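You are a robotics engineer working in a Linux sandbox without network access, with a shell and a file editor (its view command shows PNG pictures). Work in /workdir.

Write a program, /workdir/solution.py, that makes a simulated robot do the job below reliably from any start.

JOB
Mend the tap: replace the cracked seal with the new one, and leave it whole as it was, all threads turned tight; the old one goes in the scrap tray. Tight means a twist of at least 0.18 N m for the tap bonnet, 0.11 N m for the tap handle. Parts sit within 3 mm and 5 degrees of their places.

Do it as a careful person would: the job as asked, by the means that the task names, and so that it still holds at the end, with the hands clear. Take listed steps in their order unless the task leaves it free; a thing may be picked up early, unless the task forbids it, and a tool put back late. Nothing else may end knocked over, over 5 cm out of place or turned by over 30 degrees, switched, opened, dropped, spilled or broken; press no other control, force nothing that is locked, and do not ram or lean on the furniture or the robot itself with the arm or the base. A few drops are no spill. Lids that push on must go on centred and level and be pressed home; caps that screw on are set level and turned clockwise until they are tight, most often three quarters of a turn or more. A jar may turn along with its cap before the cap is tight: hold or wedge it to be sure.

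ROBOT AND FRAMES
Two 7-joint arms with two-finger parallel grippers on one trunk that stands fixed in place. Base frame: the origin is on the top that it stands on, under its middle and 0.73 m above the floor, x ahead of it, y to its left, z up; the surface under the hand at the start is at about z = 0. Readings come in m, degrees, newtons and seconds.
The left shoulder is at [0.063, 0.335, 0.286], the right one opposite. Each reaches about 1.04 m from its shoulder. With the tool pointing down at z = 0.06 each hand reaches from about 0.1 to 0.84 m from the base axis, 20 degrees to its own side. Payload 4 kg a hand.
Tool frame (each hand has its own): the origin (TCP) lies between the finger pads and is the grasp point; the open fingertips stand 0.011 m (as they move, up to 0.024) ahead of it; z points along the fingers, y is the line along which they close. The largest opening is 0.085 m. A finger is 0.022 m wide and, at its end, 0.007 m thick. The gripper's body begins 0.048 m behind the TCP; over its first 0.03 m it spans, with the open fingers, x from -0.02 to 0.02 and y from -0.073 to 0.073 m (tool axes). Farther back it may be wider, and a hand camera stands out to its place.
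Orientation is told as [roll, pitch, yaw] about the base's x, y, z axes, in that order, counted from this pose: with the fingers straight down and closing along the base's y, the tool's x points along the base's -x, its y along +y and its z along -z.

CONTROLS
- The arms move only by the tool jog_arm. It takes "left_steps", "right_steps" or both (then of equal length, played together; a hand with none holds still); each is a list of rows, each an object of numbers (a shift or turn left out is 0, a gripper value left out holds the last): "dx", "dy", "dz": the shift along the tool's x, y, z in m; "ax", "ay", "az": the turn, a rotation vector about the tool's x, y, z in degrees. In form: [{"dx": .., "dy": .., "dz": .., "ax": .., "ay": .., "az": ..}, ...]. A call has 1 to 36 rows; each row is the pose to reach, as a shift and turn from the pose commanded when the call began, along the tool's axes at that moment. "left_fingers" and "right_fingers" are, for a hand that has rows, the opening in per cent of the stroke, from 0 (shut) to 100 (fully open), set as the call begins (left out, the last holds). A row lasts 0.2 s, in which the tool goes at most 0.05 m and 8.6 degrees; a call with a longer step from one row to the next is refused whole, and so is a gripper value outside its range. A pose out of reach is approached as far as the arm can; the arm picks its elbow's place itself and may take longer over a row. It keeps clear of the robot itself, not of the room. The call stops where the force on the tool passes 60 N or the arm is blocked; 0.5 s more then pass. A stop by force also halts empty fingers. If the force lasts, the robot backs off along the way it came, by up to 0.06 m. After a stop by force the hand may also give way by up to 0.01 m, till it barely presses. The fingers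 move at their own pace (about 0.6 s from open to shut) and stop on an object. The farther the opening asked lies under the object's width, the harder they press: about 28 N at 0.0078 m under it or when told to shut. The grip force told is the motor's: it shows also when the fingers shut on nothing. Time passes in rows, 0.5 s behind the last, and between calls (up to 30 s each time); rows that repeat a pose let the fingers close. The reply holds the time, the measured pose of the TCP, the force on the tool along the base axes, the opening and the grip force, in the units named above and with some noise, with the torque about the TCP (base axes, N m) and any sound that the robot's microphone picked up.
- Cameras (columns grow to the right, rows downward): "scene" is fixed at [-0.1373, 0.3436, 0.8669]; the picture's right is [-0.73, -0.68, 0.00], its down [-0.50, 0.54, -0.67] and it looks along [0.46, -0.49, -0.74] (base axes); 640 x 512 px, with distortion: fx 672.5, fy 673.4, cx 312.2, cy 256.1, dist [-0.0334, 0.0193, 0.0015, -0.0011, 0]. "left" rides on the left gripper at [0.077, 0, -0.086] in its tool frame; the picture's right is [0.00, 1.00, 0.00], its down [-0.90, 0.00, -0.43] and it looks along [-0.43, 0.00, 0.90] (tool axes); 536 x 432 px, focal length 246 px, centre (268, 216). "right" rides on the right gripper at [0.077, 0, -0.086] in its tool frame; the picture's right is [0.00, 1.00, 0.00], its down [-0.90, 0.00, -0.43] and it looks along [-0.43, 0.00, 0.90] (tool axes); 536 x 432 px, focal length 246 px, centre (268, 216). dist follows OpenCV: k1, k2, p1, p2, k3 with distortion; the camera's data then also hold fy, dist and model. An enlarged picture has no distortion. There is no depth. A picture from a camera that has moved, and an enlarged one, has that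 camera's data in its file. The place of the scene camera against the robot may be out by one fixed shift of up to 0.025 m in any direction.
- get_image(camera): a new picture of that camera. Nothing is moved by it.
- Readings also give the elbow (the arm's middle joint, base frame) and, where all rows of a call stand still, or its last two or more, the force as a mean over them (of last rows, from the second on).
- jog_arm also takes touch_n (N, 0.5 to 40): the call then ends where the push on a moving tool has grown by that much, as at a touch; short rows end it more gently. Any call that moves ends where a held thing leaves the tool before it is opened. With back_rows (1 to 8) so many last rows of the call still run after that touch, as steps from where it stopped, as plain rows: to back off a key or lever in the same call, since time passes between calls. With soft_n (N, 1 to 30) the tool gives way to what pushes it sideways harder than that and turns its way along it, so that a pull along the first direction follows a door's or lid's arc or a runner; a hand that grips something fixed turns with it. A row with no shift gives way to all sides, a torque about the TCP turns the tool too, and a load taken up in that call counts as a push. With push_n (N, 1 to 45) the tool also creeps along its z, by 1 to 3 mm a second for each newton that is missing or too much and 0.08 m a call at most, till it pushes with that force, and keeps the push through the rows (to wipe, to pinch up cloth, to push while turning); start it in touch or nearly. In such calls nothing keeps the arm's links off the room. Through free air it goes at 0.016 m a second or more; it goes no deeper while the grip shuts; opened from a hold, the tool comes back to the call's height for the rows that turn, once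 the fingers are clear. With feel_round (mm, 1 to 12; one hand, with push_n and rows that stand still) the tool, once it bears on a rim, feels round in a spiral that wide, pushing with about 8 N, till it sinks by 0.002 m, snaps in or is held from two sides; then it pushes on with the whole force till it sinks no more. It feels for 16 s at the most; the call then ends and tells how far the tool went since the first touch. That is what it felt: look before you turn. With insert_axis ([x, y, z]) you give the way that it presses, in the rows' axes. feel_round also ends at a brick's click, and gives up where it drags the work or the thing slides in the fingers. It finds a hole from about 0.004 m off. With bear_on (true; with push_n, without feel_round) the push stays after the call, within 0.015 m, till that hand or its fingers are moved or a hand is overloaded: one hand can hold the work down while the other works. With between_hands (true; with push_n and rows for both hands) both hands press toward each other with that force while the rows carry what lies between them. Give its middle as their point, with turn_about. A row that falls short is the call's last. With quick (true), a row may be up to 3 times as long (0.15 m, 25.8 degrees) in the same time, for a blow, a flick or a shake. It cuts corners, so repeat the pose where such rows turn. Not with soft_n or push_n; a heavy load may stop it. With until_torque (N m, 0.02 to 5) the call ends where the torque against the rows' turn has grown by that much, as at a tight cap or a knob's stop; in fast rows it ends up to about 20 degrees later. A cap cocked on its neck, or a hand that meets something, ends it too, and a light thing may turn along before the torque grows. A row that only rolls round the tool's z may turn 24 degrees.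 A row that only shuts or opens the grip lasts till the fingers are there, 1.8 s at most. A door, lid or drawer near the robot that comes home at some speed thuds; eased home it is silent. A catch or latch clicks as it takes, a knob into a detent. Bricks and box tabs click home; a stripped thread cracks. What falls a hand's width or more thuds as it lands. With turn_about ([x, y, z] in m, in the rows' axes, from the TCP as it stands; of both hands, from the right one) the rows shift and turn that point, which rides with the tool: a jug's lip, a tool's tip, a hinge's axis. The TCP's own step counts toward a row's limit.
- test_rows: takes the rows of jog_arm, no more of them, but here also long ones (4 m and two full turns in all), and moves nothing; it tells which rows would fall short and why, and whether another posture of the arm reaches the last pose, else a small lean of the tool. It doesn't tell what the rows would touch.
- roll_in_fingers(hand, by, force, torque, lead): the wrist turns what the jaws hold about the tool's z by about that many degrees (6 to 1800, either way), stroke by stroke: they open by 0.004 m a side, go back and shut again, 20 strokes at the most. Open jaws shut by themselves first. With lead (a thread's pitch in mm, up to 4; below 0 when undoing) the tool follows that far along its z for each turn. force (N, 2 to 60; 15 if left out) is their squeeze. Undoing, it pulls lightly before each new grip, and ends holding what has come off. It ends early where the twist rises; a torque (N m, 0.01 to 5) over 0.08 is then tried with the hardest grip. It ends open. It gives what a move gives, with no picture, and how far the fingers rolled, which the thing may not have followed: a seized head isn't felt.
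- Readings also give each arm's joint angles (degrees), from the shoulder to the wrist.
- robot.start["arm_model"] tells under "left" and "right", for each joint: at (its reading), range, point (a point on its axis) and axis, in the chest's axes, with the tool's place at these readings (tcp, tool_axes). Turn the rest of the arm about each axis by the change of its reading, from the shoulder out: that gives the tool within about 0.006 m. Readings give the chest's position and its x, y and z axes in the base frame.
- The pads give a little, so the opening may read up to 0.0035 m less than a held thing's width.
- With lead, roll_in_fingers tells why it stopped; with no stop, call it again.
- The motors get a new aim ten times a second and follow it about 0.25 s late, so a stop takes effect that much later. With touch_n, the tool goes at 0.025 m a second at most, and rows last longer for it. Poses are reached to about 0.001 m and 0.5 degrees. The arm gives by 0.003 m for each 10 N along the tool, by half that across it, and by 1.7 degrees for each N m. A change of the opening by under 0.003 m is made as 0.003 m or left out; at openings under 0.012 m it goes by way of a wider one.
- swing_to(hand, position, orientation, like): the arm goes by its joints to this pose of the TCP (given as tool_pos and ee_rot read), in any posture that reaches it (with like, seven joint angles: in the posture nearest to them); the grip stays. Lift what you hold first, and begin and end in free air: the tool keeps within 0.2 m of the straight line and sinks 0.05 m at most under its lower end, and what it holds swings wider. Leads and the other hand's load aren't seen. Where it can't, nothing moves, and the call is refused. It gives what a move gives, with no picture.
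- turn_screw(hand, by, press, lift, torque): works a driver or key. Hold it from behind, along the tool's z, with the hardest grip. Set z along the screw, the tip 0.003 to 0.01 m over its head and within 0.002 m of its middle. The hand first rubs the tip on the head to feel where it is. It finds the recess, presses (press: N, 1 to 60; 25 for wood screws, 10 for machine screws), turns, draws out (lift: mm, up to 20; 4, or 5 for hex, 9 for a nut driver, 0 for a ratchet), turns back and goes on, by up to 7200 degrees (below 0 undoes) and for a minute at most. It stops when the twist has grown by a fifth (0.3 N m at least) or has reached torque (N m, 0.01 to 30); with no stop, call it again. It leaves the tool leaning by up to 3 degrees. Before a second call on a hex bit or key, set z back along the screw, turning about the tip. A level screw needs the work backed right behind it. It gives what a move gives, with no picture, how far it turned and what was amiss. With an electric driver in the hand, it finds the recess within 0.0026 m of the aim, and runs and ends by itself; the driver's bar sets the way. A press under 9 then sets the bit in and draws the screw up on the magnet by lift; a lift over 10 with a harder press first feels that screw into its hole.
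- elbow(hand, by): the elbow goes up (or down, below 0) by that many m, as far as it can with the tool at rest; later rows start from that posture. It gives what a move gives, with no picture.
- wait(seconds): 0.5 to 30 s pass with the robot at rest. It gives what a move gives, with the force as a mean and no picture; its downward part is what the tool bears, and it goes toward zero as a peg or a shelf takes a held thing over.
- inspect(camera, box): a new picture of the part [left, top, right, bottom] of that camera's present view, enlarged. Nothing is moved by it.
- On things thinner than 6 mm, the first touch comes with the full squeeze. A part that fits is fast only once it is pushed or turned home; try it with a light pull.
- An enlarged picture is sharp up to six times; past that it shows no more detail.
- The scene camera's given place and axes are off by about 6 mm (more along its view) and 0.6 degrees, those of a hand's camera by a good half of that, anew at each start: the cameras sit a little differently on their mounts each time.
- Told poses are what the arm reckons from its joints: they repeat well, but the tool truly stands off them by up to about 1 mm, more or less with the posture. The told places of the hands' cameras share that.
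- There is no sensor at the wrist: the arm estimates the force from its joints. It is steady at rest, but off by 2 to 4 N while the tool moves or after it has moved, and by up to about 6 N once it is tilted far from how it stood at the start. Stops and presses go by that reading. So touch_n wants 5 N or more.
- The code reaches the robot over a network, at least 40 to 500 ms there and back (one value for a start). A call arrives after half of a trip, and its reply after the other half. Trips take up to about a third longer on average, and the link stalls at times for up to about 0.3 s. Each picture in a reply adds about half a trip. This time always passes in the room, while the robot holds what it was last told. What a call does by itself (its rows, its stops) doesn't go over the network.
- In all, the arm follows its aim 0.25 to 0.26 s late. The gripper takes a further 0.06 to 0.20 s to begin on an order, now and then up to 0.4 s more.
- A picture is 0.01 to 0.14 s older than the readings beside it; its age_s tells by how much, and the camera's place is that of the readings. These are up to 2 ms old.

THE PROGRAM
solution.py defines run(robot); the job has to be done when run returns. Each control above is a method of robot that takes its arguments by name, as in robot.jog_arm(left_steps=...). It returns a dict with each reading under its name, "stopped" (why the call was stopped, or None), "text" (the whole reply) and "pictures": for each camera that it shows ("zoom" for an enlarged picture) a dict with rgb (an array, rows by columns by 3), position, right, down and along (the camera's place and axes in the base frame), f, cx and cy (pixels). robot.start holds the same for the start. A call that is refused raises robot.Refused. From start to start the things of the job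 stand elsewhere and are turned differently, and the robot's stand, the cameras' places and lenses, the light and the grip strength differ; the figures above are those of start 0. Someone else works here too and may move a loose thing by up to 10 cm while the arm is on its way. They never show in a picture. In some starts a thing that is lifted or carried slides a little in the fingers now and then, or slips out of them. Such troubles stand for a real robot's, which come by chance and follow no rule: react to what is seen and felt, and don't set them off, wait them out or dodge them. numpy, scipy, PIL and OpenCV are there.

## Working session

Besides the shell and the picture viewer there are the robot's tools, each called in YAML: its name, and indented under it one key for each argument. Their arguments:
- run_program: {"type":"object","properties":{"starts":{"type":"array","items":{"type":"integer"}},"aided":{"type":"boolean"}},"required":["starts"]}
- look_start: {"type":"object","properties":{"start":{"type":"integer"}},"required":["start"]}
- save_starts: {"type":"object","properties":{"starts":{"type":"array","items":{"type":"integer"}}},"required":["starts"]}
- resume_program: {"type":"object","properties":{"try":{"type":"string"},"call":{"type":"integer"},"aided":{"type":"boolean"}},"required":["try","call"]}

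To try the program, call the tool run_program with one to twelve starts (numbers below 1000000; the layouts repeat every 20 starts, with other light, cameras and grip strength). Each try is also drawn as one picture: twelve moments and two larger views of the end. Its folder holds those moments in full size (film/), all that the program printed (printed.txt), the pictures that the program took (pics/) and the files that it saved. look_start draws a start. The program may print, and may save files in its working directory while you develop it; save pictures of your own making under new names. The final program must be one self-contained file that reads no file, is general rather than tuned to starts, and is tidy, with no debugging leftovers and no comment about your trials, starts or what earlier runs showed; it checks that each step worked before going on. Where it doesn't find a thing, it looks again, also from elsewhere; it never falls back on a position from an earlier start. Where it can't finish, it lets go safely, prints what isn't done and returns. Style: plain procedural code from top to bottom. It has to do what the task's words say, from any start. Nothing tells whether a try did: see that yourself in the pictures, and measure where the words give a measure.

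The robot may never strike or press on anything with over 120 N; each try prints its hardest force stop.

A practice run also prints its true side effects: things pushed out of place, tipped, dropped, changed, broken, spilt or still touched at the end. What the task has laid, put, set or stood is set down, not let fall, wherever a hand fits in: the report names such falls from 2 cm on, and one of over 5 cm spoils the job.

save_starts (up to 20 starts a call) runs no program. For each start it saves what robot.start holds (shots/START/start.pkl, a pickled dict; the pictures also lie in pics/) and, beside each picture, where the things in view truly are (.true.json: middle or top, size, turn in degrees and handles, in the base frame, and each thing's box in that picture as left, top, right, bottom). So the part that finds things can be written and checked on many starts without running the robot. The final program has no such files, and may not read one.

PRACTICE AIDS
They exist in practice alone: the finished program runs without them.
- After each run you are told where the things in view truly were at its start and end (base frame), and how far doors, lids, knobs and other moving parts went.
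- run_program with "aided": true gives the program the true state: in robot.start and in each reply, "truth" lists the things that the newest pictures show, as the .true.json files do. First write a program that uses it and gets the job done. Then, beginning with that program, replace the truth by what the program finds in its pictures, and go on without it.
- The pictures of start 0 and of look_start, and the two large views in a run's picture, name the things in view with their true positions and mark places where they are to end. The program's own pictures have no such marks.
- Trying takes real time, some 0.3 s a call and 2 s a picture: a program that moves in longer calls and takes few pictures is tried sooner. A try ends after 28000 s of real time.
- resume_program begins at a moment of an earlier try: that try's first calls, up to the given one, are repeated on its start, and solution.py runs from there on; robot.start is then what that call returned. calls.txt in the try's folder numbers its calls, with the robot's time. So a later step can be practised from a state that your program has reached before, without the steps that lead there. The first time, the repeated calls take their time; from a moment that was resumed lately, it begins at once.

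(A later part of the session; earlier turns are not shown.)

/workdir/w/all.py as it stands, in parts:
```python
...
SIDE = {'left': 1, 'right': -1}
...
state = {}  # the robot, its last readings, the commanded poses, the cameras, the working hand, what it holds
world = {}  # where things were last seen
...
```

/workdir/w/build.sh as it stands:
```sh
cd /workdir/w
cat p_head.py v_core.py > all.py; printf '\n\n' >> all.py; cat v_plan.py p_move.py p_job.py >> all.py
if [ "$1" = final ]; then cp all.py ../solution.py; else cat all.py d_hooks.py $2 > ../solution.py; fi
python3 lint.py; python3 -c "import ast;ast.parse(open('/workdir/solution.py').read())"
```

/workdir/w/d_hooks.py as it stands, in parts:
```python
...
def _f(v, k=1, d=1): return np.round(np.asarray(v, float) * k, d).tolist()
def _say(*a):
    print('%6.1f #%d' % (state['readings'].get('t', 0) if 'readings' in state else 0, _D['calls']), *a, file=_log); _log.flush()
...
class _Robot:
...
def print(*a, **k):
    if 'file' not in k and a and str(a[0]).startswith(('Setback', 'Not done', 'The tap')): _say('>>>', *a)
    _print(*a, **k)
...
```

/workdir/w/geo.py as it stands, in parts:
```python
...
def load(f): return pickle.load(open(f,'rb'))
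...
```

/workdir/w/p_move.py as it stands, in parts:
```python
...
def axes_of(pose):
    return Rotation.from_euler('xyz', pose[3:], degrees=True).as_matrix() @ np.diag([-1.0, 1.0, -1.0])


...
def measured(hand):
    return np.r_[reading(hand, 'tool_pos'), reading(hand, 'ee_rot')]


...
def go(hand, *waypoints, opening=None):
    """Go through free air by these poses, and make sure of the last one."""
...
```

```bash
cd /workdir/w; cat > e65.py <<'E'
def run(robot):
  try:
    robot = _Robot(robot); world.clear()
    state.update(robot=robot, readings=robot.wait(seconds=0.5), held=None, hand='left', camera={}, failed=[])
    state['aim'] = {hand: measured(hand) for hand in SIDE}
    go('right', np.array([0.28, -0.55, 0.42, 0, 0, -100]))
    def rel(tag, r, pic):
        pose = np.r_[r['left_tool_pos'], r['left_ee_rot']]; ax = axes_of(pose)
        _say(tag, _f((pic['position'] - pose[:3]) @ ax, 1000, 2), _f(pic['along'] @ ax, 1, 4), _f(pic['right'] @ ax, 1, 4), _f(pose[:3], 1000), _f(pose[3:], 1, 3))
    for pose in ([0.3, 0.0, 0.36, 0, 0, 0], [0.3, 0.1, 0.3, 0, 20, 60], [0.24, -0.27, 0.3, 0, 0, 150], [0.19, -0.32, 0.15, 0, 0, 150], [0.24, -0.27, 0.3, 0, 0, 150], [0.3, 0.2, 0.3, 0, -20, 120], [0.3, 0.2, 0.3, 0, 0, -30]):
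        try: go('left', np.array(pose, float))
        except Setback: pass
        for k in range(2):
            r = robot.inspect(camera='left', box=[200, 150, 330, 250]) if k == 0 else robot.get_image(camera='left'); pic = r['pictures']['zoom' if k == 0 else 'left']
            rel('old', state['readings'], pic)
            if 'left_tool_pos' in r: rel('new', r, pic)
            else: _say(list(r), r['text'][:300])
        r2 = robot.wait(seconds=0.5); rel('wait', r2, pic)
  except Exception: _say(_tb.format_exc()); print(_tb.format_exc()[-900:])
E
sh build.sh x e65.py
```

```text
undefined set() unused {None} long [] lines 1600
```

run_program:
  starts: [242]

```text
start 242: the program ran to its end; ended at 41 s after 31 calls; force stops 0; side effects: none; picture: runs/065_start242/film.png
truly, at the start (base frame, m): new seal middle [0.249, 0.154, 0.006], turned -32.0 degrees; tap bonnet middle [0.12, -0.02, 0.089], turned -90.0 degrees; tap handle middle [0.12, -0.02, 0.154], turned -90.0 degrees; drip scrap top [0.18, -0.334, 0.004], turned -97.0 degrees; leaflet middle [0.383, -0.314, 0.133], turned -81.0 degrees; scrap tray middle [0.18, -0.334, 0.013], turned -97.0 degrees; handle rest middle [0.182, -0.191, 0.017], turned -110.0 degrees
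truly, at the end (base frame, m): new seal middle [0.249, 0.154, 0.006], turned -32.0 degrees; tap bonnet middle [0.12, -0.02, 0.089], turned -90.0 degrees; tap handle middle [0.12, -0.02, 0.154], turned -90.0 degrees; drip scrap top [0.18, -0.334, 0.004], turned -97.0 degrees; tap spares carton middle [0.41, 0.4, 0.028], turned -98.0 degrees; leaflet middle [0.383, -0.314, 0.133], turned -81.0 degrees
```

```bash
cut -c1-260 /workdir/runs/065_start242/log.txt
```

```text
   1.2 #2   jog r run 15 [279.5, -550.6, 419.3] [-0.1, 0.3, -99.9] F [0.7, 0.7, -0.3] Tz 0.08 w 85.1 0.0 el 0.66  
   4.9 #3   jog l run 6 [299.2, 0.2, 360.4] [0.0, -0.1, -0.1] F [0.4, -0.7, 0.3] Tz 0.07 w 85.1 0.0 el 0.69  
   6.9 #4 old [76.85, -0.63, -86.23] [-0.4291, -0.0001, 0.9033] [0.0022, 1.0, 0.0012] [299.2, 0.2, 360.4] [0.0, -0.1, -0.1]
   6.9 #4 ['stopped', 'text', '4.12 times; it has an f, cx and cy of its own', 'pictures'] 4.12 times; it has an f, cx and cy of its own
   6.9 #5 old [76.65, -0.63, -86.13] [-0.4286, -0.0001, 0.9034] [0.0023, 1.0, 0.0013] [299.2, 0.2, 360.4] [0.0, -0.1, -0.1]
   6.9 #5 ['stopped', 'text', 'taken', 'pictures'] taken
   6.9 #6 wait [77.3, -0.6, -86.1] [-0.4302, -0.0009, 0.9027] [0.0006, 1.0, 0.0013] [299.7, 0.3, 360.3] [0.0, 0.0, 0.0]
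   6.9 #7   jog l run 10 [300.3, 100.2, 300.3] [0.1, 20.1, 60.1] F [0.8, 0.0, 0.7] Tz -0.1 w 85.1 0.1 el 0.71  
  11.6 #8 old [77.99, 0.21, -86.14] [-0.4296, -0.0002, 0.9031] [-0.0003, 1.0001, 0.0] [300.3, 100.2, 300.3] [0.1, 20.1, 60.1]
  11.6 #8 ['stopped', 'text', '4.12 times; it has an f, cx and cy of its own', 'pictures'] 4.12 times; it has an f, cx and cy of its own
  11.6 #9 old [78.08, 0.24, -86.0] [-0.4298, 0.0001, 0.9029] [-0.0007, 1.0, -0.0003] [300.3, 100.2, 300.3] [0.1, 20.1, 60.1]
  11.6 #9 ['stopped', 'text', 'taken', 'pictures'] taken
  11.6 #10 wait [77.91, 0.18, -86.17] [-0.4298, 0.0002, 0.9029] [0.0009, 1.0, 0.0003] [300.2, 100.0, 300.2] [0.1, 20.1, 60.0]
  11.6 #11   jog l run 14 [239.9, -269.9, 298.7] [-0.2, -0.1, 149.8] F [0.1, 0.4, 1.4] Tz -0.07 w 85.1 0.0 el 0.56  
  17.3 #12 old [76.69, 0.91, -87.34] [-0.4299, 0.0024, 0.9029] [0.0004, 1.0, -0.0024] [239.9, -269.9, 298.7] [-0.2, -0.1, 149.8]
  17.3 #12 ['stopped', 'text', '4.12 times; it has an f, cx and cy of its own', 'pictures'] 4.12 times; it has an f, cx and cy of its own
  17.3 #13 old [76.69, 0.91, -87.54] [-0.4296, 0.0024, 0.903] [0.0, 1.0, -0.0027] [239.9, -269.9, 298.7] [-0.2, -0.1, 149.8]
  17.3 #13 ['stopped', 'text', 'taken', 'pictures'] taken
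  17.3 #14 wait [76.74, 1.01, -86.84] [-0.4296, 0.0016, 0.903] [0.0018, 1.0, -0.0009] [239.9, -269.8, 299.4] [-0.1, -0.1, 149.7]
  17.3 #15   jog l run 6 [190.2, -320.4, 149.9] [-0.1, -0.1, 149.7] F [-0.2, -0.2, 0.1] Tz -0.05 w 85.1 0.1 el 0.51  
  21.3 #16 old [76.78, 0.88, -86.54] [-0.4298, 0.0019, 0.9029] [0.0016, 1.0, -0.0013] [190.2, -320.4, 149.9] [-0.1, -0.1, 149.7]
  21.3 #16 ['stopped', 'text', '4.12 times; it has an f, cx and cy of its own', 'pictures'] 4.12 times; it has an f, cx and cy of its own
  21.3 #17 old [76.64, 0.84, -86.64] [-0.4298, 0.0019, 0.9029] [0.0016, 1.0, -0.0014] [190.2, -320.4, 149.9] [-0.1, -0.1, 149.7]
  21.3 #17 ['stopped', 'text', 'taken', 'pictures'] taken
  21.3 #18 wait [76.69, 0.93, -86.54] [-0.4298, 0.0019, 0.9029] [0.0016, 1.0, -0.0014] [190.2, -320.3, 150.0] [-0.1, -0.1, 149.7]
  21.3 #19   jog l run 6 [239.8, -269.8, 300.8] [0.2, 0.2, 150.2] F [1.3, 0.3, 0.9] Tz -0.12 w 85.1 0.0 el 0.57  
  25.1 #20 old [77.14, 0.66, -85.93] [-0.4308, 0.0006, 0.9024] [0.001, 1.0, -0.0002] [239.8, -269.8, 300.8] [0.2, 0.2, 150.2]
  25.1 #20 ['stopped', 'text', '4.12 times; it has an f, cx and cy of its own', 'pictures'] 4.12 times; it has an f, cx and cy of its own
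  25.1 #21 old [77.19, 0.75, -85.73] [-0.431, 0.0003, 0.9023] [0.001, 1.0, -0.0] [239.8, -269.8, 300.8] [0.2, 0.2, 150.2]
  25.1 #21 ['stopped', 'text', 'taken', 'pictures'] taken
  25.1 #22 wait [77.17, 0.96, -86.23] [-0.431, 0.0019, 0.9023] [0.001, 1.0, -0.0018] [240.0, -269.5, 300.3] [0.1, 0.2, 150.2]
  25.1 #23   jog l run 13 [299.5, 201.0, 299.8] [-0.1, -19.9, 120.2] F [0.6, 0.1, 1.2] Tz -0.08 w 85.1 0.1 el 0.7  
  30.4 #24 old [77.67, 1.12, -86.82] [-0.4311, 0.0003, 0.9023] [0.0001, 1.0, -0.0004] [299.5, 201.0, 299.8] [-0.1, -19.9, 120.2]
  30.4 #24 ['stopped', 'text', '4.12 times; it has an f, cx and cy of its own', 'pictures'] 4.12 times; it has an f, cx and cy of its own
  30.4 #25 old [77.9, 1.22, -86.69] [-0.4315, 0.0003, 0.9022] [0.0001, 1.0, -0.0003] [299.5, 201.0, 299.8] [-0.1, -19.9, 120.2]
  30.4 #25 ['stopped', 'text', 'taken', 'pictures'] taken
  30.4 #26 wait [77.26, 0.73, -86.76] [-0.4299, 0.0032, 0.9029] [0.0018, 1.0, -0.0026] [299.6, 200.5, 299.7] [-0.2, -20.0, 120.1]
  30.4 #27   jog l run 18 [300.5, 200.1, 299.7] [-0.1, -2.8, -8.5] F [0.2, -0.1, 0.2] Tz -0.01 w 85.1 0.0 el 0.7  
  37.0 #28   jog l run 4 [300.0, 199.7, 299.9] [0.2, 0.0, -29.9] F [0.8, 0.2, 1.2] Tz 0.07 w 85.1 0.0 el 0.7  
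  38.8 #29 old [77.07, -0.87, -86.4] [-0.43, -0.0005, 0.9028] [0.0012, 1.0, 0.0013] [300.0, 199.7, 299.9] [0.2, 0.0, -29.9]
  38.8 #29 ['stopped', 'text', '4.12 times; it has an f, cx and cy of its own', 'pictures'] 4.12 times; it has an f, cx and cy of its own
  38.8 #30 old [77.16, -0.92, -86.4] [-0.43, -0.0005, 0.9028] [0.0014, 1.0, 0.0013] [300.0, 199.7, 299.9] [0.2, 0.0, -29.9]
  38.8 #30 ['stopped', 'text', 'taken', 'pictures'] taken
  38.8 #31 wait [77.11, -1.01, -86.5] [-0.43, -0.0005, 0.9028] [0.0014, 1.0, 0.0013] [300.0, 199.8, 299.8] [0.2, 0.0, -29.9]
```

```bash
cd /workdir/w; cat > t66.py <<'E'
import sys,glob,pickle,re
from all import *
for d in sorted(glob.glob('../runs/06[34]_*')):
    log=open(d+'/log.txt').read().split('\n'); hand=None; rows={'left':[],'right':[]}; ncal=0; seen=set()
    for l in log:
        m=re.search(r'jog ([lr]) ',l)
        if m: hand={'l':'left','r':'right'}[m.group(1)]
        if ' cal ' in l: ncal+=1
        m=re.search(r'(\d\d\d_(see|held|stud|tap)_\w+)$',l)
        if m and ncal>=2:
            p=pickle.load(open(f'{d}/{m.group(1)}.pkl','rb')); o,ax=p['tool']; key=tuple(np.round(p['position'],6))
            if key in seen: continue
            seen.add(key); rows[hand].append((p['position']-o,ax,np.array([p['right'],p['down'],p['along']])))
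    for h,r in rows.items():
        if len(r)<15: continue
        A=np.vstack([np.c_[ax,np.eye(3)] for _,ax,_ in r]); b=np.concatenate([v for v,_,_ in r])
        x=np.linalg.lstsq(np.vstack([A,[0,0,0,0,0,1]]),np.r_[b,0],rcond=None)[0]; e=(b-A@x).reshape(-1,3)*1000
        R=Rotation.from_matrix([ (c@ax) for _,ax,c in r]); dev=(R*R.mean().inv()).as_rotvec(degrees=True)
        print(d[8:],h,len(r),'c',np.round(x[:3]*1000,1),'d',np.round(x[3:5]*1000,2),'rms',np.round(e.std(0),2),'max',np.round(abs(e).max(0),2),'rot rms',np.round(dev.std(0),2),'max',np.round(abs(dev).max(),2))
E
python3 t66.py
```

```text
063_start144 right 24 c [ 80.2   2.3 -93.2] d [-0.15 -0.2 ] rms [0.23 0.15 0.22] max [0.55 0.38 0.5 ] rot rms [0.05 0.03 0.03] max 0.15
063_start147 right 21 c [ 74.8  -2.  -87. ] d [ 0.29 -0.18] rms [0.27 0.17 0.2 ] max [0.51 0.35 0.43] rot rms [0.04 0.04 0.03] max 0.1
063_start149 right 28 c [ 74.6   0.6 -83.2] d [-0.28  0.16] rms [0.21 0.18 0.28] max [0.49 0.44 1.05] rot rms [0.04 0.04 0.05] max 0.18
063_start150 right 22 c [ 76.5  -3.1 -85.2] d [0.16 0.14] rms [0.25 0.23 0.28] max [0.85 0.53 0.62] rot rms [0.03 0.04 0.05] max 0.11
063_start152 right 21 c [ 74.6   1.1 -80.7] d [0.13 0.09] rms [0.2  0.14 0.22] max [0.43 0.28 0.42] rot rms [0.03 0.06 0.03] max 0.12
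063_start154 right 26 c [ 75.3   5.  -85.5] d [-0.32  0.26] rms [0.2  0.18 0.17] max [0.46 0.41 0.38] rot rms [0.05 0.05 0.03] max 0.15
063_start156 right 20 c [ 78.4   0.4 -84. ] d [0.06 0.26] rms [0.21 0.15 0.18] max [0.41 0.33 0.32] rot rms [0.04 0.03 0.03] max 0.08
063_start157 right 28 c [ 73.2   3.  -80.8] d [-0.38 -0.37] rms [0.21 0.18 0.21] max [0.45 0.51 0.46] rot rms [0.07 0.04 0.04] max 0.21
063_start188 right 21 c [ 80.8  -2.7 -94.7] d [ 0.23 -0.17] rms [0.16 0.12 0.14] max [0.34 0.3  0.34] rot rms [0.04 0.05 0.04] max 0.13
063_start202 left 31 c [ 76.8  -3.6 -89.1] d [ 0.53 -0.37] rms [0.17 0.19 0.2 ] max [0.33 0.5  0.38] rot rms [0.04 0.04 0.04] max 0.08
063_start208 right 20 c [ 79.   -0.8 -81.7] d [-0.32  0.06] rms [0.16 0.17 0.14] max [0.34 0.3  0.27] rot rms [0.03 0.04 0.04] max 0.08
063_start222 left 29 c [ 76.4   0.6 -85.8] d [ 0.35 -0.84] rms [0.23 0.19 0.25] max [0.62 0.5  0.67] rot rms [0.02 0.06 0.08] max 0.39
064_start140 right 22 c [ 78.7   3.  -89.1] d [-0.4 -0.3] rms [0.16 0.21 0.25] max [0.32 0.46 0.59] rot rms [0.03 0.05 0.03] max 0.1
064_start141 right 27 c [ 78.3   2.3 -89.7] d [-0.37 -0.1 ] rms [0.27 0.23 0.2 ] max [1.05 0.44 0.45] rot rms [0.05 0.06 0.04] max 0.17
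064_start143 right 25 c [ 73.4   0.5 -81.4] d [0.1  0.16] rms [0.24 0.22 0.23] max [0.52 0.54 0.62] rot rms [0.04 0.04 0.03] max 0.12
064_start153 left 17 c [ 77.5   1.9 -86.1] d [ 0.57 -0.66] rms [0.17 0.19 0.11] max [0.36 0.45 0.23] rot rms [0.03 0.04 0.03] max 0.1
064_start153 right 50 c [ 83.1   0.1 -90.1] d [ 0.03 -0.23] rms [0.16 0.23 0.25] max [0.36 1.06 0.73] rot rms [0.04 0.04 0.03] max 0.14
064_start155 right 27 c [ 77.3   2.4 -89.1] d [ 0.06 -0.18] rms [0.25 0.17 0.29] max [0.51 0.28 0.66] rot rms [0.03 0.05 0.04] max 0.13
064_start158 right 28 c [ 73.4  -0.3 -82.4] d [-0.16 -0.31] rms [0.22 0.17 0.18] max [0.64 0.44 0.4 ] rot rms [0.03 0.03 0.03] max 0.08
064_start165 left 19 c [ 72.3  -1.5 -82.1] d [-0.52  0.37] rms [0.2  0.26 0.18] max [0.42 0.61 0.34] rot rms [0.05 0.05 0.05] max 0.11
064_start165 right 29 c [ 77.1   3.4 -86.5] d [0.  0.4] rms [0.27 0.22 0.22] max [0.72 0.48 0.53] rot rms [0.04 0.04 0.04] max 0.09
064_start166 right 27 c [ 80.2  -1.2 -81.4] d [-0.25 -0.04] rms [0.17 0.16 0.36] max [0.39 0.41 0.83] rot rms [0.04 0.04 0.04] max 0.15
064_start179 right 21 c [ 73.7   1.2 -79.4] d [ 0.   -0.27] rms [0.2  0.16 0.22] max [0.39 0.44 0.45] rot rms [0.03 0.03 0.03] max 0.09
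064_start228 right 21 c [ 78.7  -0.5 -86.6] d [0.07 0.14] rms [0.18 0.14 0.16] max [0.37 0.32 0.39] rot rms [0.04 0.03 0.04] max 0.09
064_start242 left 51 c [ 80.3  -1.4 -90.6] d [-0.53 -0.9 ] rms [0.17 0.17 0.22] max [0.45 0.51 0.55] rot rms [0.04 0.05 0.05] max 0.14
064_start242 right 33 c [ 74.8   1.4 -78. ] d [-0.35 -0.16] rms [0.2  0.23 0.19] max [0.51 0.56 0.49] rot rms [0.04 0.04 0.04] max 0.11
064_start262 left 28 c [ 73.4  -0.4 -85.9] d [ 0.66 -0.24] rms [0.15 0.2  0.18] max [0.33 0.45 0.41] rot rms [0.04 0.04 0.03] max 0.08
```

```bash
cd /workdir/w; R=../runs/064_start242; grep -n "see cracked" $R/log.txt | tail -32 | cut -c1-170; python3 - <<'E'
import glob,re,ast,numpy as np
for f in sorted(glob.glob('/workdir/runs/0[4-6]*/log.txt')):
    L=[l for l in open(f) if re.search(r' held .* match ',l)]
    for i,l in enumerate(L):
        m=re.search(r'held (.*) match (\S+) (\[.*?\]) (\[.*?\]) was (\[.*?\]) (\[.*?\])',l)
        c,a,c0,a0=[np.array(ast.literal_eval(m.group(k))) for k in (3,4,5,6)]
        if (np.linalg.norm(c-c0)>4.5 or abs(a[0]-a0[0])>8) and '242' not in f:
            n=re.search(r'held (.*) match (\S+) (\[.*?\]) (\[.*?\])',L[i+1]) if i+1<len(L) else None
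            print(f[14:-8],m.group(1),m.group(2),c-c0,round(a[0]-a0[0]),'| next',n and (n.group(1),n.group(2),np.round(np.array(ast.literal_eval(n.group(3)))-c,1).tolist(),round(ast.literal_eval(n.group(4))[0]-a[0])))
E
```

```text
829:1206.2 #591 see cracked seal match 0.00 [204.0, -14.0, 15.2] [1.0, 0.0, 0.0] moved [0.0, 0.0, 0.0] err None 303_see_cracked_seal
830:1206.2 #591 see cracked seal match 0.00 [204.0, -14.0, 10.2] [0.0, 0.0, 1.0] moved [0.0, 0.0, 0.0] err None 304_see_cracked_seal
831:1206.2 #591 see cracked seal match 0.46 [191.4, -42.7, 15.2] [0.74, 0.67, -0.0] moved [-0.2, 0.1, -0.0] err None 305_see_cracked_seal
832:1206.2 #591 see cracked seal match 0.00 [191.6, -42.8, 15.2] [0.75, 0.66, 0.0] moved [0.0, 0.0, 0.0] err None 306_see_cracked_seal
833:1206.2 #591 see cracked seal match 0.00 [191.6, -42.8, 15.2] [0.75, 0.66, 0.0] moved [0.0, 0.0, 0.0] err None 307_see_cracked_seal
834:1206.2 #591 see cracked seal match 0.00 [199.7, -13.8, 15.2] [1.0, -0.02, 0.0] moved [0.0, 0.0, 0.0] err None 308_see_cracked_seal
835:1206.2 #591 see cracked seal match 0.00 [199.7, -13.8, 15.2] [1.0, -0.02, 0.0] moved [0.0, 0.0, 0.0] err None 309_see_cracked_seal
836:1206.2 #591 see cracked seal match 0.00 [199.7, -13.8, 15.2] [1.0, -0.02, 0.0] moved [0.0, 0.0, 0.0] err None 310_see_cracked_seal
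840:1214.0 #594 see cracked seal match 0.40 [109.7, 598.9, 5.5] [0.0, 0.0, 1.0] moved [29.7, -1.1, 0.0] err None 311_see_cracked_seal
841:1214.0 #594 see cracked seal match 0.68 [91.1, 631.0, 10.5] [0.91, 0.42, 0.0] moved [11.1, 31.0, -0.0] err None 312_see_cracked_seal
842:1214.0 #594 see cracked seal match 0.62 [90.3, 632.7, 13.7] [0.91, 0.42, -0.0] moved [-0.8, 1.7, 3.2] err None 313_see_cracked_seal
845:1217.1 #597 see cracked seal match 0.46 [103.8, 589.5, 5.5] [0.0, -0.0, 1.0] moved [23.8, -10.5, 0.0] err None 314_see_cracked_seal
846:1217.1 #597 see cracked seal match 0.62 [108.0, 591.7, 10.5] [-0.6, 0.8, 0.0] moved [28.0, -8.3, -0.0] err None 315_see_cracked_seal
847:1217.1 #597 see cracked seal match 0.60 [108.2, 591.7, 10.7] [-0.62, 0.78, 0.01] moved [0.2, -0.0, 0.2] err None 316_see_cracked_seal
850:1220.2 #600 see cracked seal match 0.45 [109.9, 598.5, 5.5] [-0.0, 0.0, 1.0] moved [29.9, -1.5, -0.0] err None 317_see_cracked_seal
851:1220.2 #600 see cracked seal match 0.62 [98.8, 595.2, 10.5] [0.75, 0.66, -0.0] moved [18.8, -4.8, 0.0] err None 318_see_cracked_seal
852:1220.2 #600 see cracked seal match 0.52 [100.5, 593.6, 11.4] [0.74, 0.67, 0.1] moved [1.8, -1.6, 0.9] err None 319_see_cracked_seal
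853:1220.2 #600 see cracked seal match 0.70 [91.1, 631.0, 10.5] [0.91, 0.42, 0.0] moved [-0.0, -0.0, -0.0] err None 320_see_cracked_seal
854:1220.2 #600 see cracked seal match 0.64 [90.4, 632.6, 10.5] [0.91, 0.42, 0.0] moved [-0.7, 1.5, 0.0] err None 321_see_cracked_seal
855:1220.2 #600 see cracked seal match 0.66 [90.4, 632.5, 10.5] [0.91, 0.42, 0.0] moved [-0.6, 1.5, 0.0] err None 322_see_cracked_seal
856:1220.2 #600 see cracked seal match 0.40 [103.3, 589.5, 5.5] [0.0, -0.0, 1.0] moved [-0.5, 0.0, 0.0] err None 323_see_cracked_seal
857:1220.2 #600 see cracked seal match 0.40 [103.4, 590.0, 5.5] [-0.0, 0.0, 1.0] moved [-0.3, 0.5, -0.0] err None 324_see_cracked_seal
858:1220.2 #600 see cracked seal match 0.34 [103.2, 589.8, 5.5] [-0.0, -0.0, 1.0] moved [-0.6, 0.3, 0.0] err None 325_see_cracked_seal
859:1220.2 #600 see cracked seal match 0.47 [107.8, 591.8, 10.5] [-0.61, 0.79, 0.0] moved [-0.2, 0.1, -0.0] err None 326_see_cracked_seal
860:1220.2 #600 see cracked seal match 0.61 [108.1, 591.6, 10.5] [-0.61, 0.8, 0.0] moved [0.1, -0.1, -0.0] err None 327_see_cracked_seal
861:1220.2 #600 see cracked seal match 0.49 [107.8, 591.7, 10.5] [-0.6, 0.8, 0.0] moved [-0.2, 0.0, -0.0] err None 328_see_cracked_seal
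862:1220.2 #600 see cracked seal match 0.41 [110.3, 598.3, 5.5] [-0.0, 0.0, 1.0] moved [0.4, -0.2, 0.0] err None 329_see_cracked_seal
863:1220.2 #600 see cracked seal match 0.54 [109.9, 598.1, 5.5] [0.0, 0.0, 1.0] moved [-0.0, -0.4, -0.0] err None 330_see_cracked_seal
864:1220.2 #600 see cracked seal match 0.47 [109.9, 598.4, 5.5] [-0.0, 0.0, 1.0] moved [-0.1, -0.1, -0.0] err None 331_see_cracked_seal
865:1220.2 #600 see cracked seal match 0.56 [98.7, 595.1, 10.5] [0.75, 0.66, -0.0] moved [-0.0, -0.0, -0.0] err None 332_see_cracked_seal
866:1220.2 #600 see cracked seal match 0.65 [98.1, 595.9, 10.5] [0.75, 0.66, -0.0] moved [-0.6, 0.7, 0.0] err None 333_see_cracked_seal
867:1220.2 #600 see cracked seal match 0.59 [100.2, 593.6, 10.5] [0.75, 0.66, -0.0] moved [1.4, -1.6, 0.0] err None 334_see_cracked_seal
040_start88 handle 0.80 [-0.3  0.1  6.7] 0 | next ('handle', '0.82', [0.2, 0.0, 0.3], 0)
041_start73 handle 0.80 [ 0.9 -0.3 16.3] -1 | next ('handle', '0.79', [-0.2, 0.2, 0.0], 0)
041_start73 handle 0.80 [ 0.1  0.1 14.7] 0 | next ('handle', '0.80', [-0.2, 0.0, -0.3], 0)
041_start79 handle 0.76 [ 1.2  0.2 20.4] 0 | next ('handle', '0.87', [-0.6, -0.1, 1.9], 0)
042_start78 new seal 0.62 [-2.6  0.8  6.1] -11 | next ('new seal', '0.84', [3.9, -0.2, -7.3], -30)
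043_start78 new seal 0.49 [-4.   1.   6.7] 7 | next ('new seal', '0.74', [5.9, -0.3, -9.6], -7)
043_start78 new seal 0.74 [ 5.9 -0.3 -9.6] -7 | next ('new seal', '0.73', [-0.2, 0.1, 0.5], 0)
044_start84 handle 0.73 [-0.4  0.7 14.1] 0 | next ('handle', '0.73', [0.2, -0.5, 0.6], 0)
044_start97 new seal 0.85 [ 0.9 -0.1 -2.9] 26 | next ('new seal', '0.95', [0.1, -0.3, 0.5], -1)
047_start101 bonnet 0.76 [0.6 0.3 4.6] -2 | next ('bonnet', '0.77', [-0.3, 0.2, 0.0], 0)
047_start103 handle 0.82 [-1.7  0.   9.7] 0 | next ('handle', '0.83', [0.1, 0.1, 0.3], 0)
047_start111 bonnet 0.73 [ 0.8 -0.4  4.7] 0 | next ('bonnet', '0.73', [-0.3, 0.1, -0.6], 0)
048_start115 bonnet 0.72 [-1.7  0.  12. ] 2 | next ('bonnet', '0.74', [0.3, 0.0, -0.1], 0)
048_start118 handle 0.80 [ 0.2  0.2 13.8] 0 | next ('handle', '0.80', [0.1, 0.7, -0.2], 0)
048_start118 new seal 0.66 [-3.8  0.2  6.1] -11 | next ('new seal', '0.84', [2.7, 0.6, -5.6], 10)
048_start118 new seal 0.84 [ 2.7  0.6 -5.6] 10 | next ('new seal', '0.84', [0.3, -0.6, -0.5], 0)
048_start122 cracked seal 0.55 [ 0.1  0.4 -0.1] 26 | next ('cracked seal', '0.59', [-2.3, 0.5, 2.2], -25)
048_start122 cracked seal 0.59 [-2.3  0.5  2.2] -25 | next ('cracked seal', '0.89', [2.4, -0.5, -2.6], -1)
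048_start142 handle 0.77 [2.7 0.5 5.3] -1 | next ('handle', '0.74', [0.3, -0.6, 0.1], 0)
048_start142 handle 0.71 [ 4.2 -0.1 -2.4] -11 | next ('handle', '0.67', [-0.1, -0.4, -0.1], 0)
048_start142 handle 0.71 [ 3.3 -0.2 -1.7] -10 | next ('handle', '0.61', [-0.2, 0.1, 0.3], 0)
048_start142 handle 0.63 [ 4.3 -0.7 -3.7] -13 | next ('handle', '0.61', [0.4, 0.4, 0.0], 0)
048_start142 handle 0.75 [ 3.6 -0.9 -2.1] -10 | next ('handle', '0.68', [-0.1, 0.2, 0.5], 0)
048_start142 handle 0.65 [ 4.5 -0.6 -3.9] -13 | next ('handle', '0.61', [-0.1, 0.0, -0.3], 0)
048_start142 handle 0.69 [ 4.3 -0.3 -3.3] -12 | next ('handle', '0.65', [-0.1, -0.2, 0.2], 0)
048_start142 handle 0.63 [ 4.8 -0.6 -4.1] -13 | next ('handle', '0.60', [0.0, 0.3, 0.2], 0)
048_start142 handle 0.64 [ 4.6 -0.5 -3.6] -13 | next ('handle', '0.64', [0.0, 0.0, -0.1], 0)
049_start122 handle 0.84 [2.4 0.6 4.6] -1 | next ('handle', '0.83', [0.9, -0.5, -0.5], 0)
056_start124 bonnet 0.71 [-0.8  0.4  6.7] -2 | next ('bonnet', '0.61', [0.4, 0.1, 0.1], 0)
056_start125 bonnet 0.80 [0.4 0.  7.6] 0 | next ('bonnet', '0.76', [-0.3, 0.3, 0.1], 0)
056_start129 new seal 0.86 [ 0.8 -0.1 -1.8] 11 | next ('new seal', '0.85', [0.4, 0.0, -0.1], 0)
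056_start162 cracked seal 0.40 [ 11.7   0.1 -12.3] 10 | next ('new seal', '0.74', [-11.6, 0.4, 15.8], -29)
058_start134 bonnet 0.47 [-15.1  -0.3  -7.6] 17 | next ('bonnet', '0.69', [-5.2, 0.6, 5.4], 1)
058_start134 bonnet 0.69 [-5.2  0.3  5.4] 1 | next ('bonnet', '0.65', [0.0, -0.1, 0.2], 0)
058_start159 handle 0.84 [ 0.7  0.2 16.2] 0 | next ('handle', '0.79', [0.3, 0.0, 2.7], -1)
064_start140 handle 0.76 [ 0.1  0.6 11.5] 0 | next ('handle', '0.77', [0.1, -0.2, 0.1], 0)
064_start143 new seal 0.61 [-4.2  0.1  6.8] 17 | next ('new seal', '0.51', [0.9, 0.1, -1.3], 1)
064_start143 new seal 0.58 [-9.2  0.1  8.1] 26 | next ('new seal', '0.50', [0.7, -0.1, 0.2], -1)
064_start153 bonnet 0.80 [ 1.2  0.5 11. ] -1 | next ('bonnet', '0.75', [0.0, -0.2, -0.7], 0)
064_start153 handle 0.81 [ 2.6  0.  15.8] 1 | next ('handle', '0.81', [-1.1, 0.3, 2.5], -1)
064_start158 new seal 0.61 [ 4.7 -0.1 -3.3] 26 | next ('new seal', '0.74', [1.9, 0.4, -1.5], 4)
064_start166 handle 0.81 [0.2 0.5 5.4] 0 | next ('bonnet', '0.76', [-0.5, 0.0, -13.9], -1)
```

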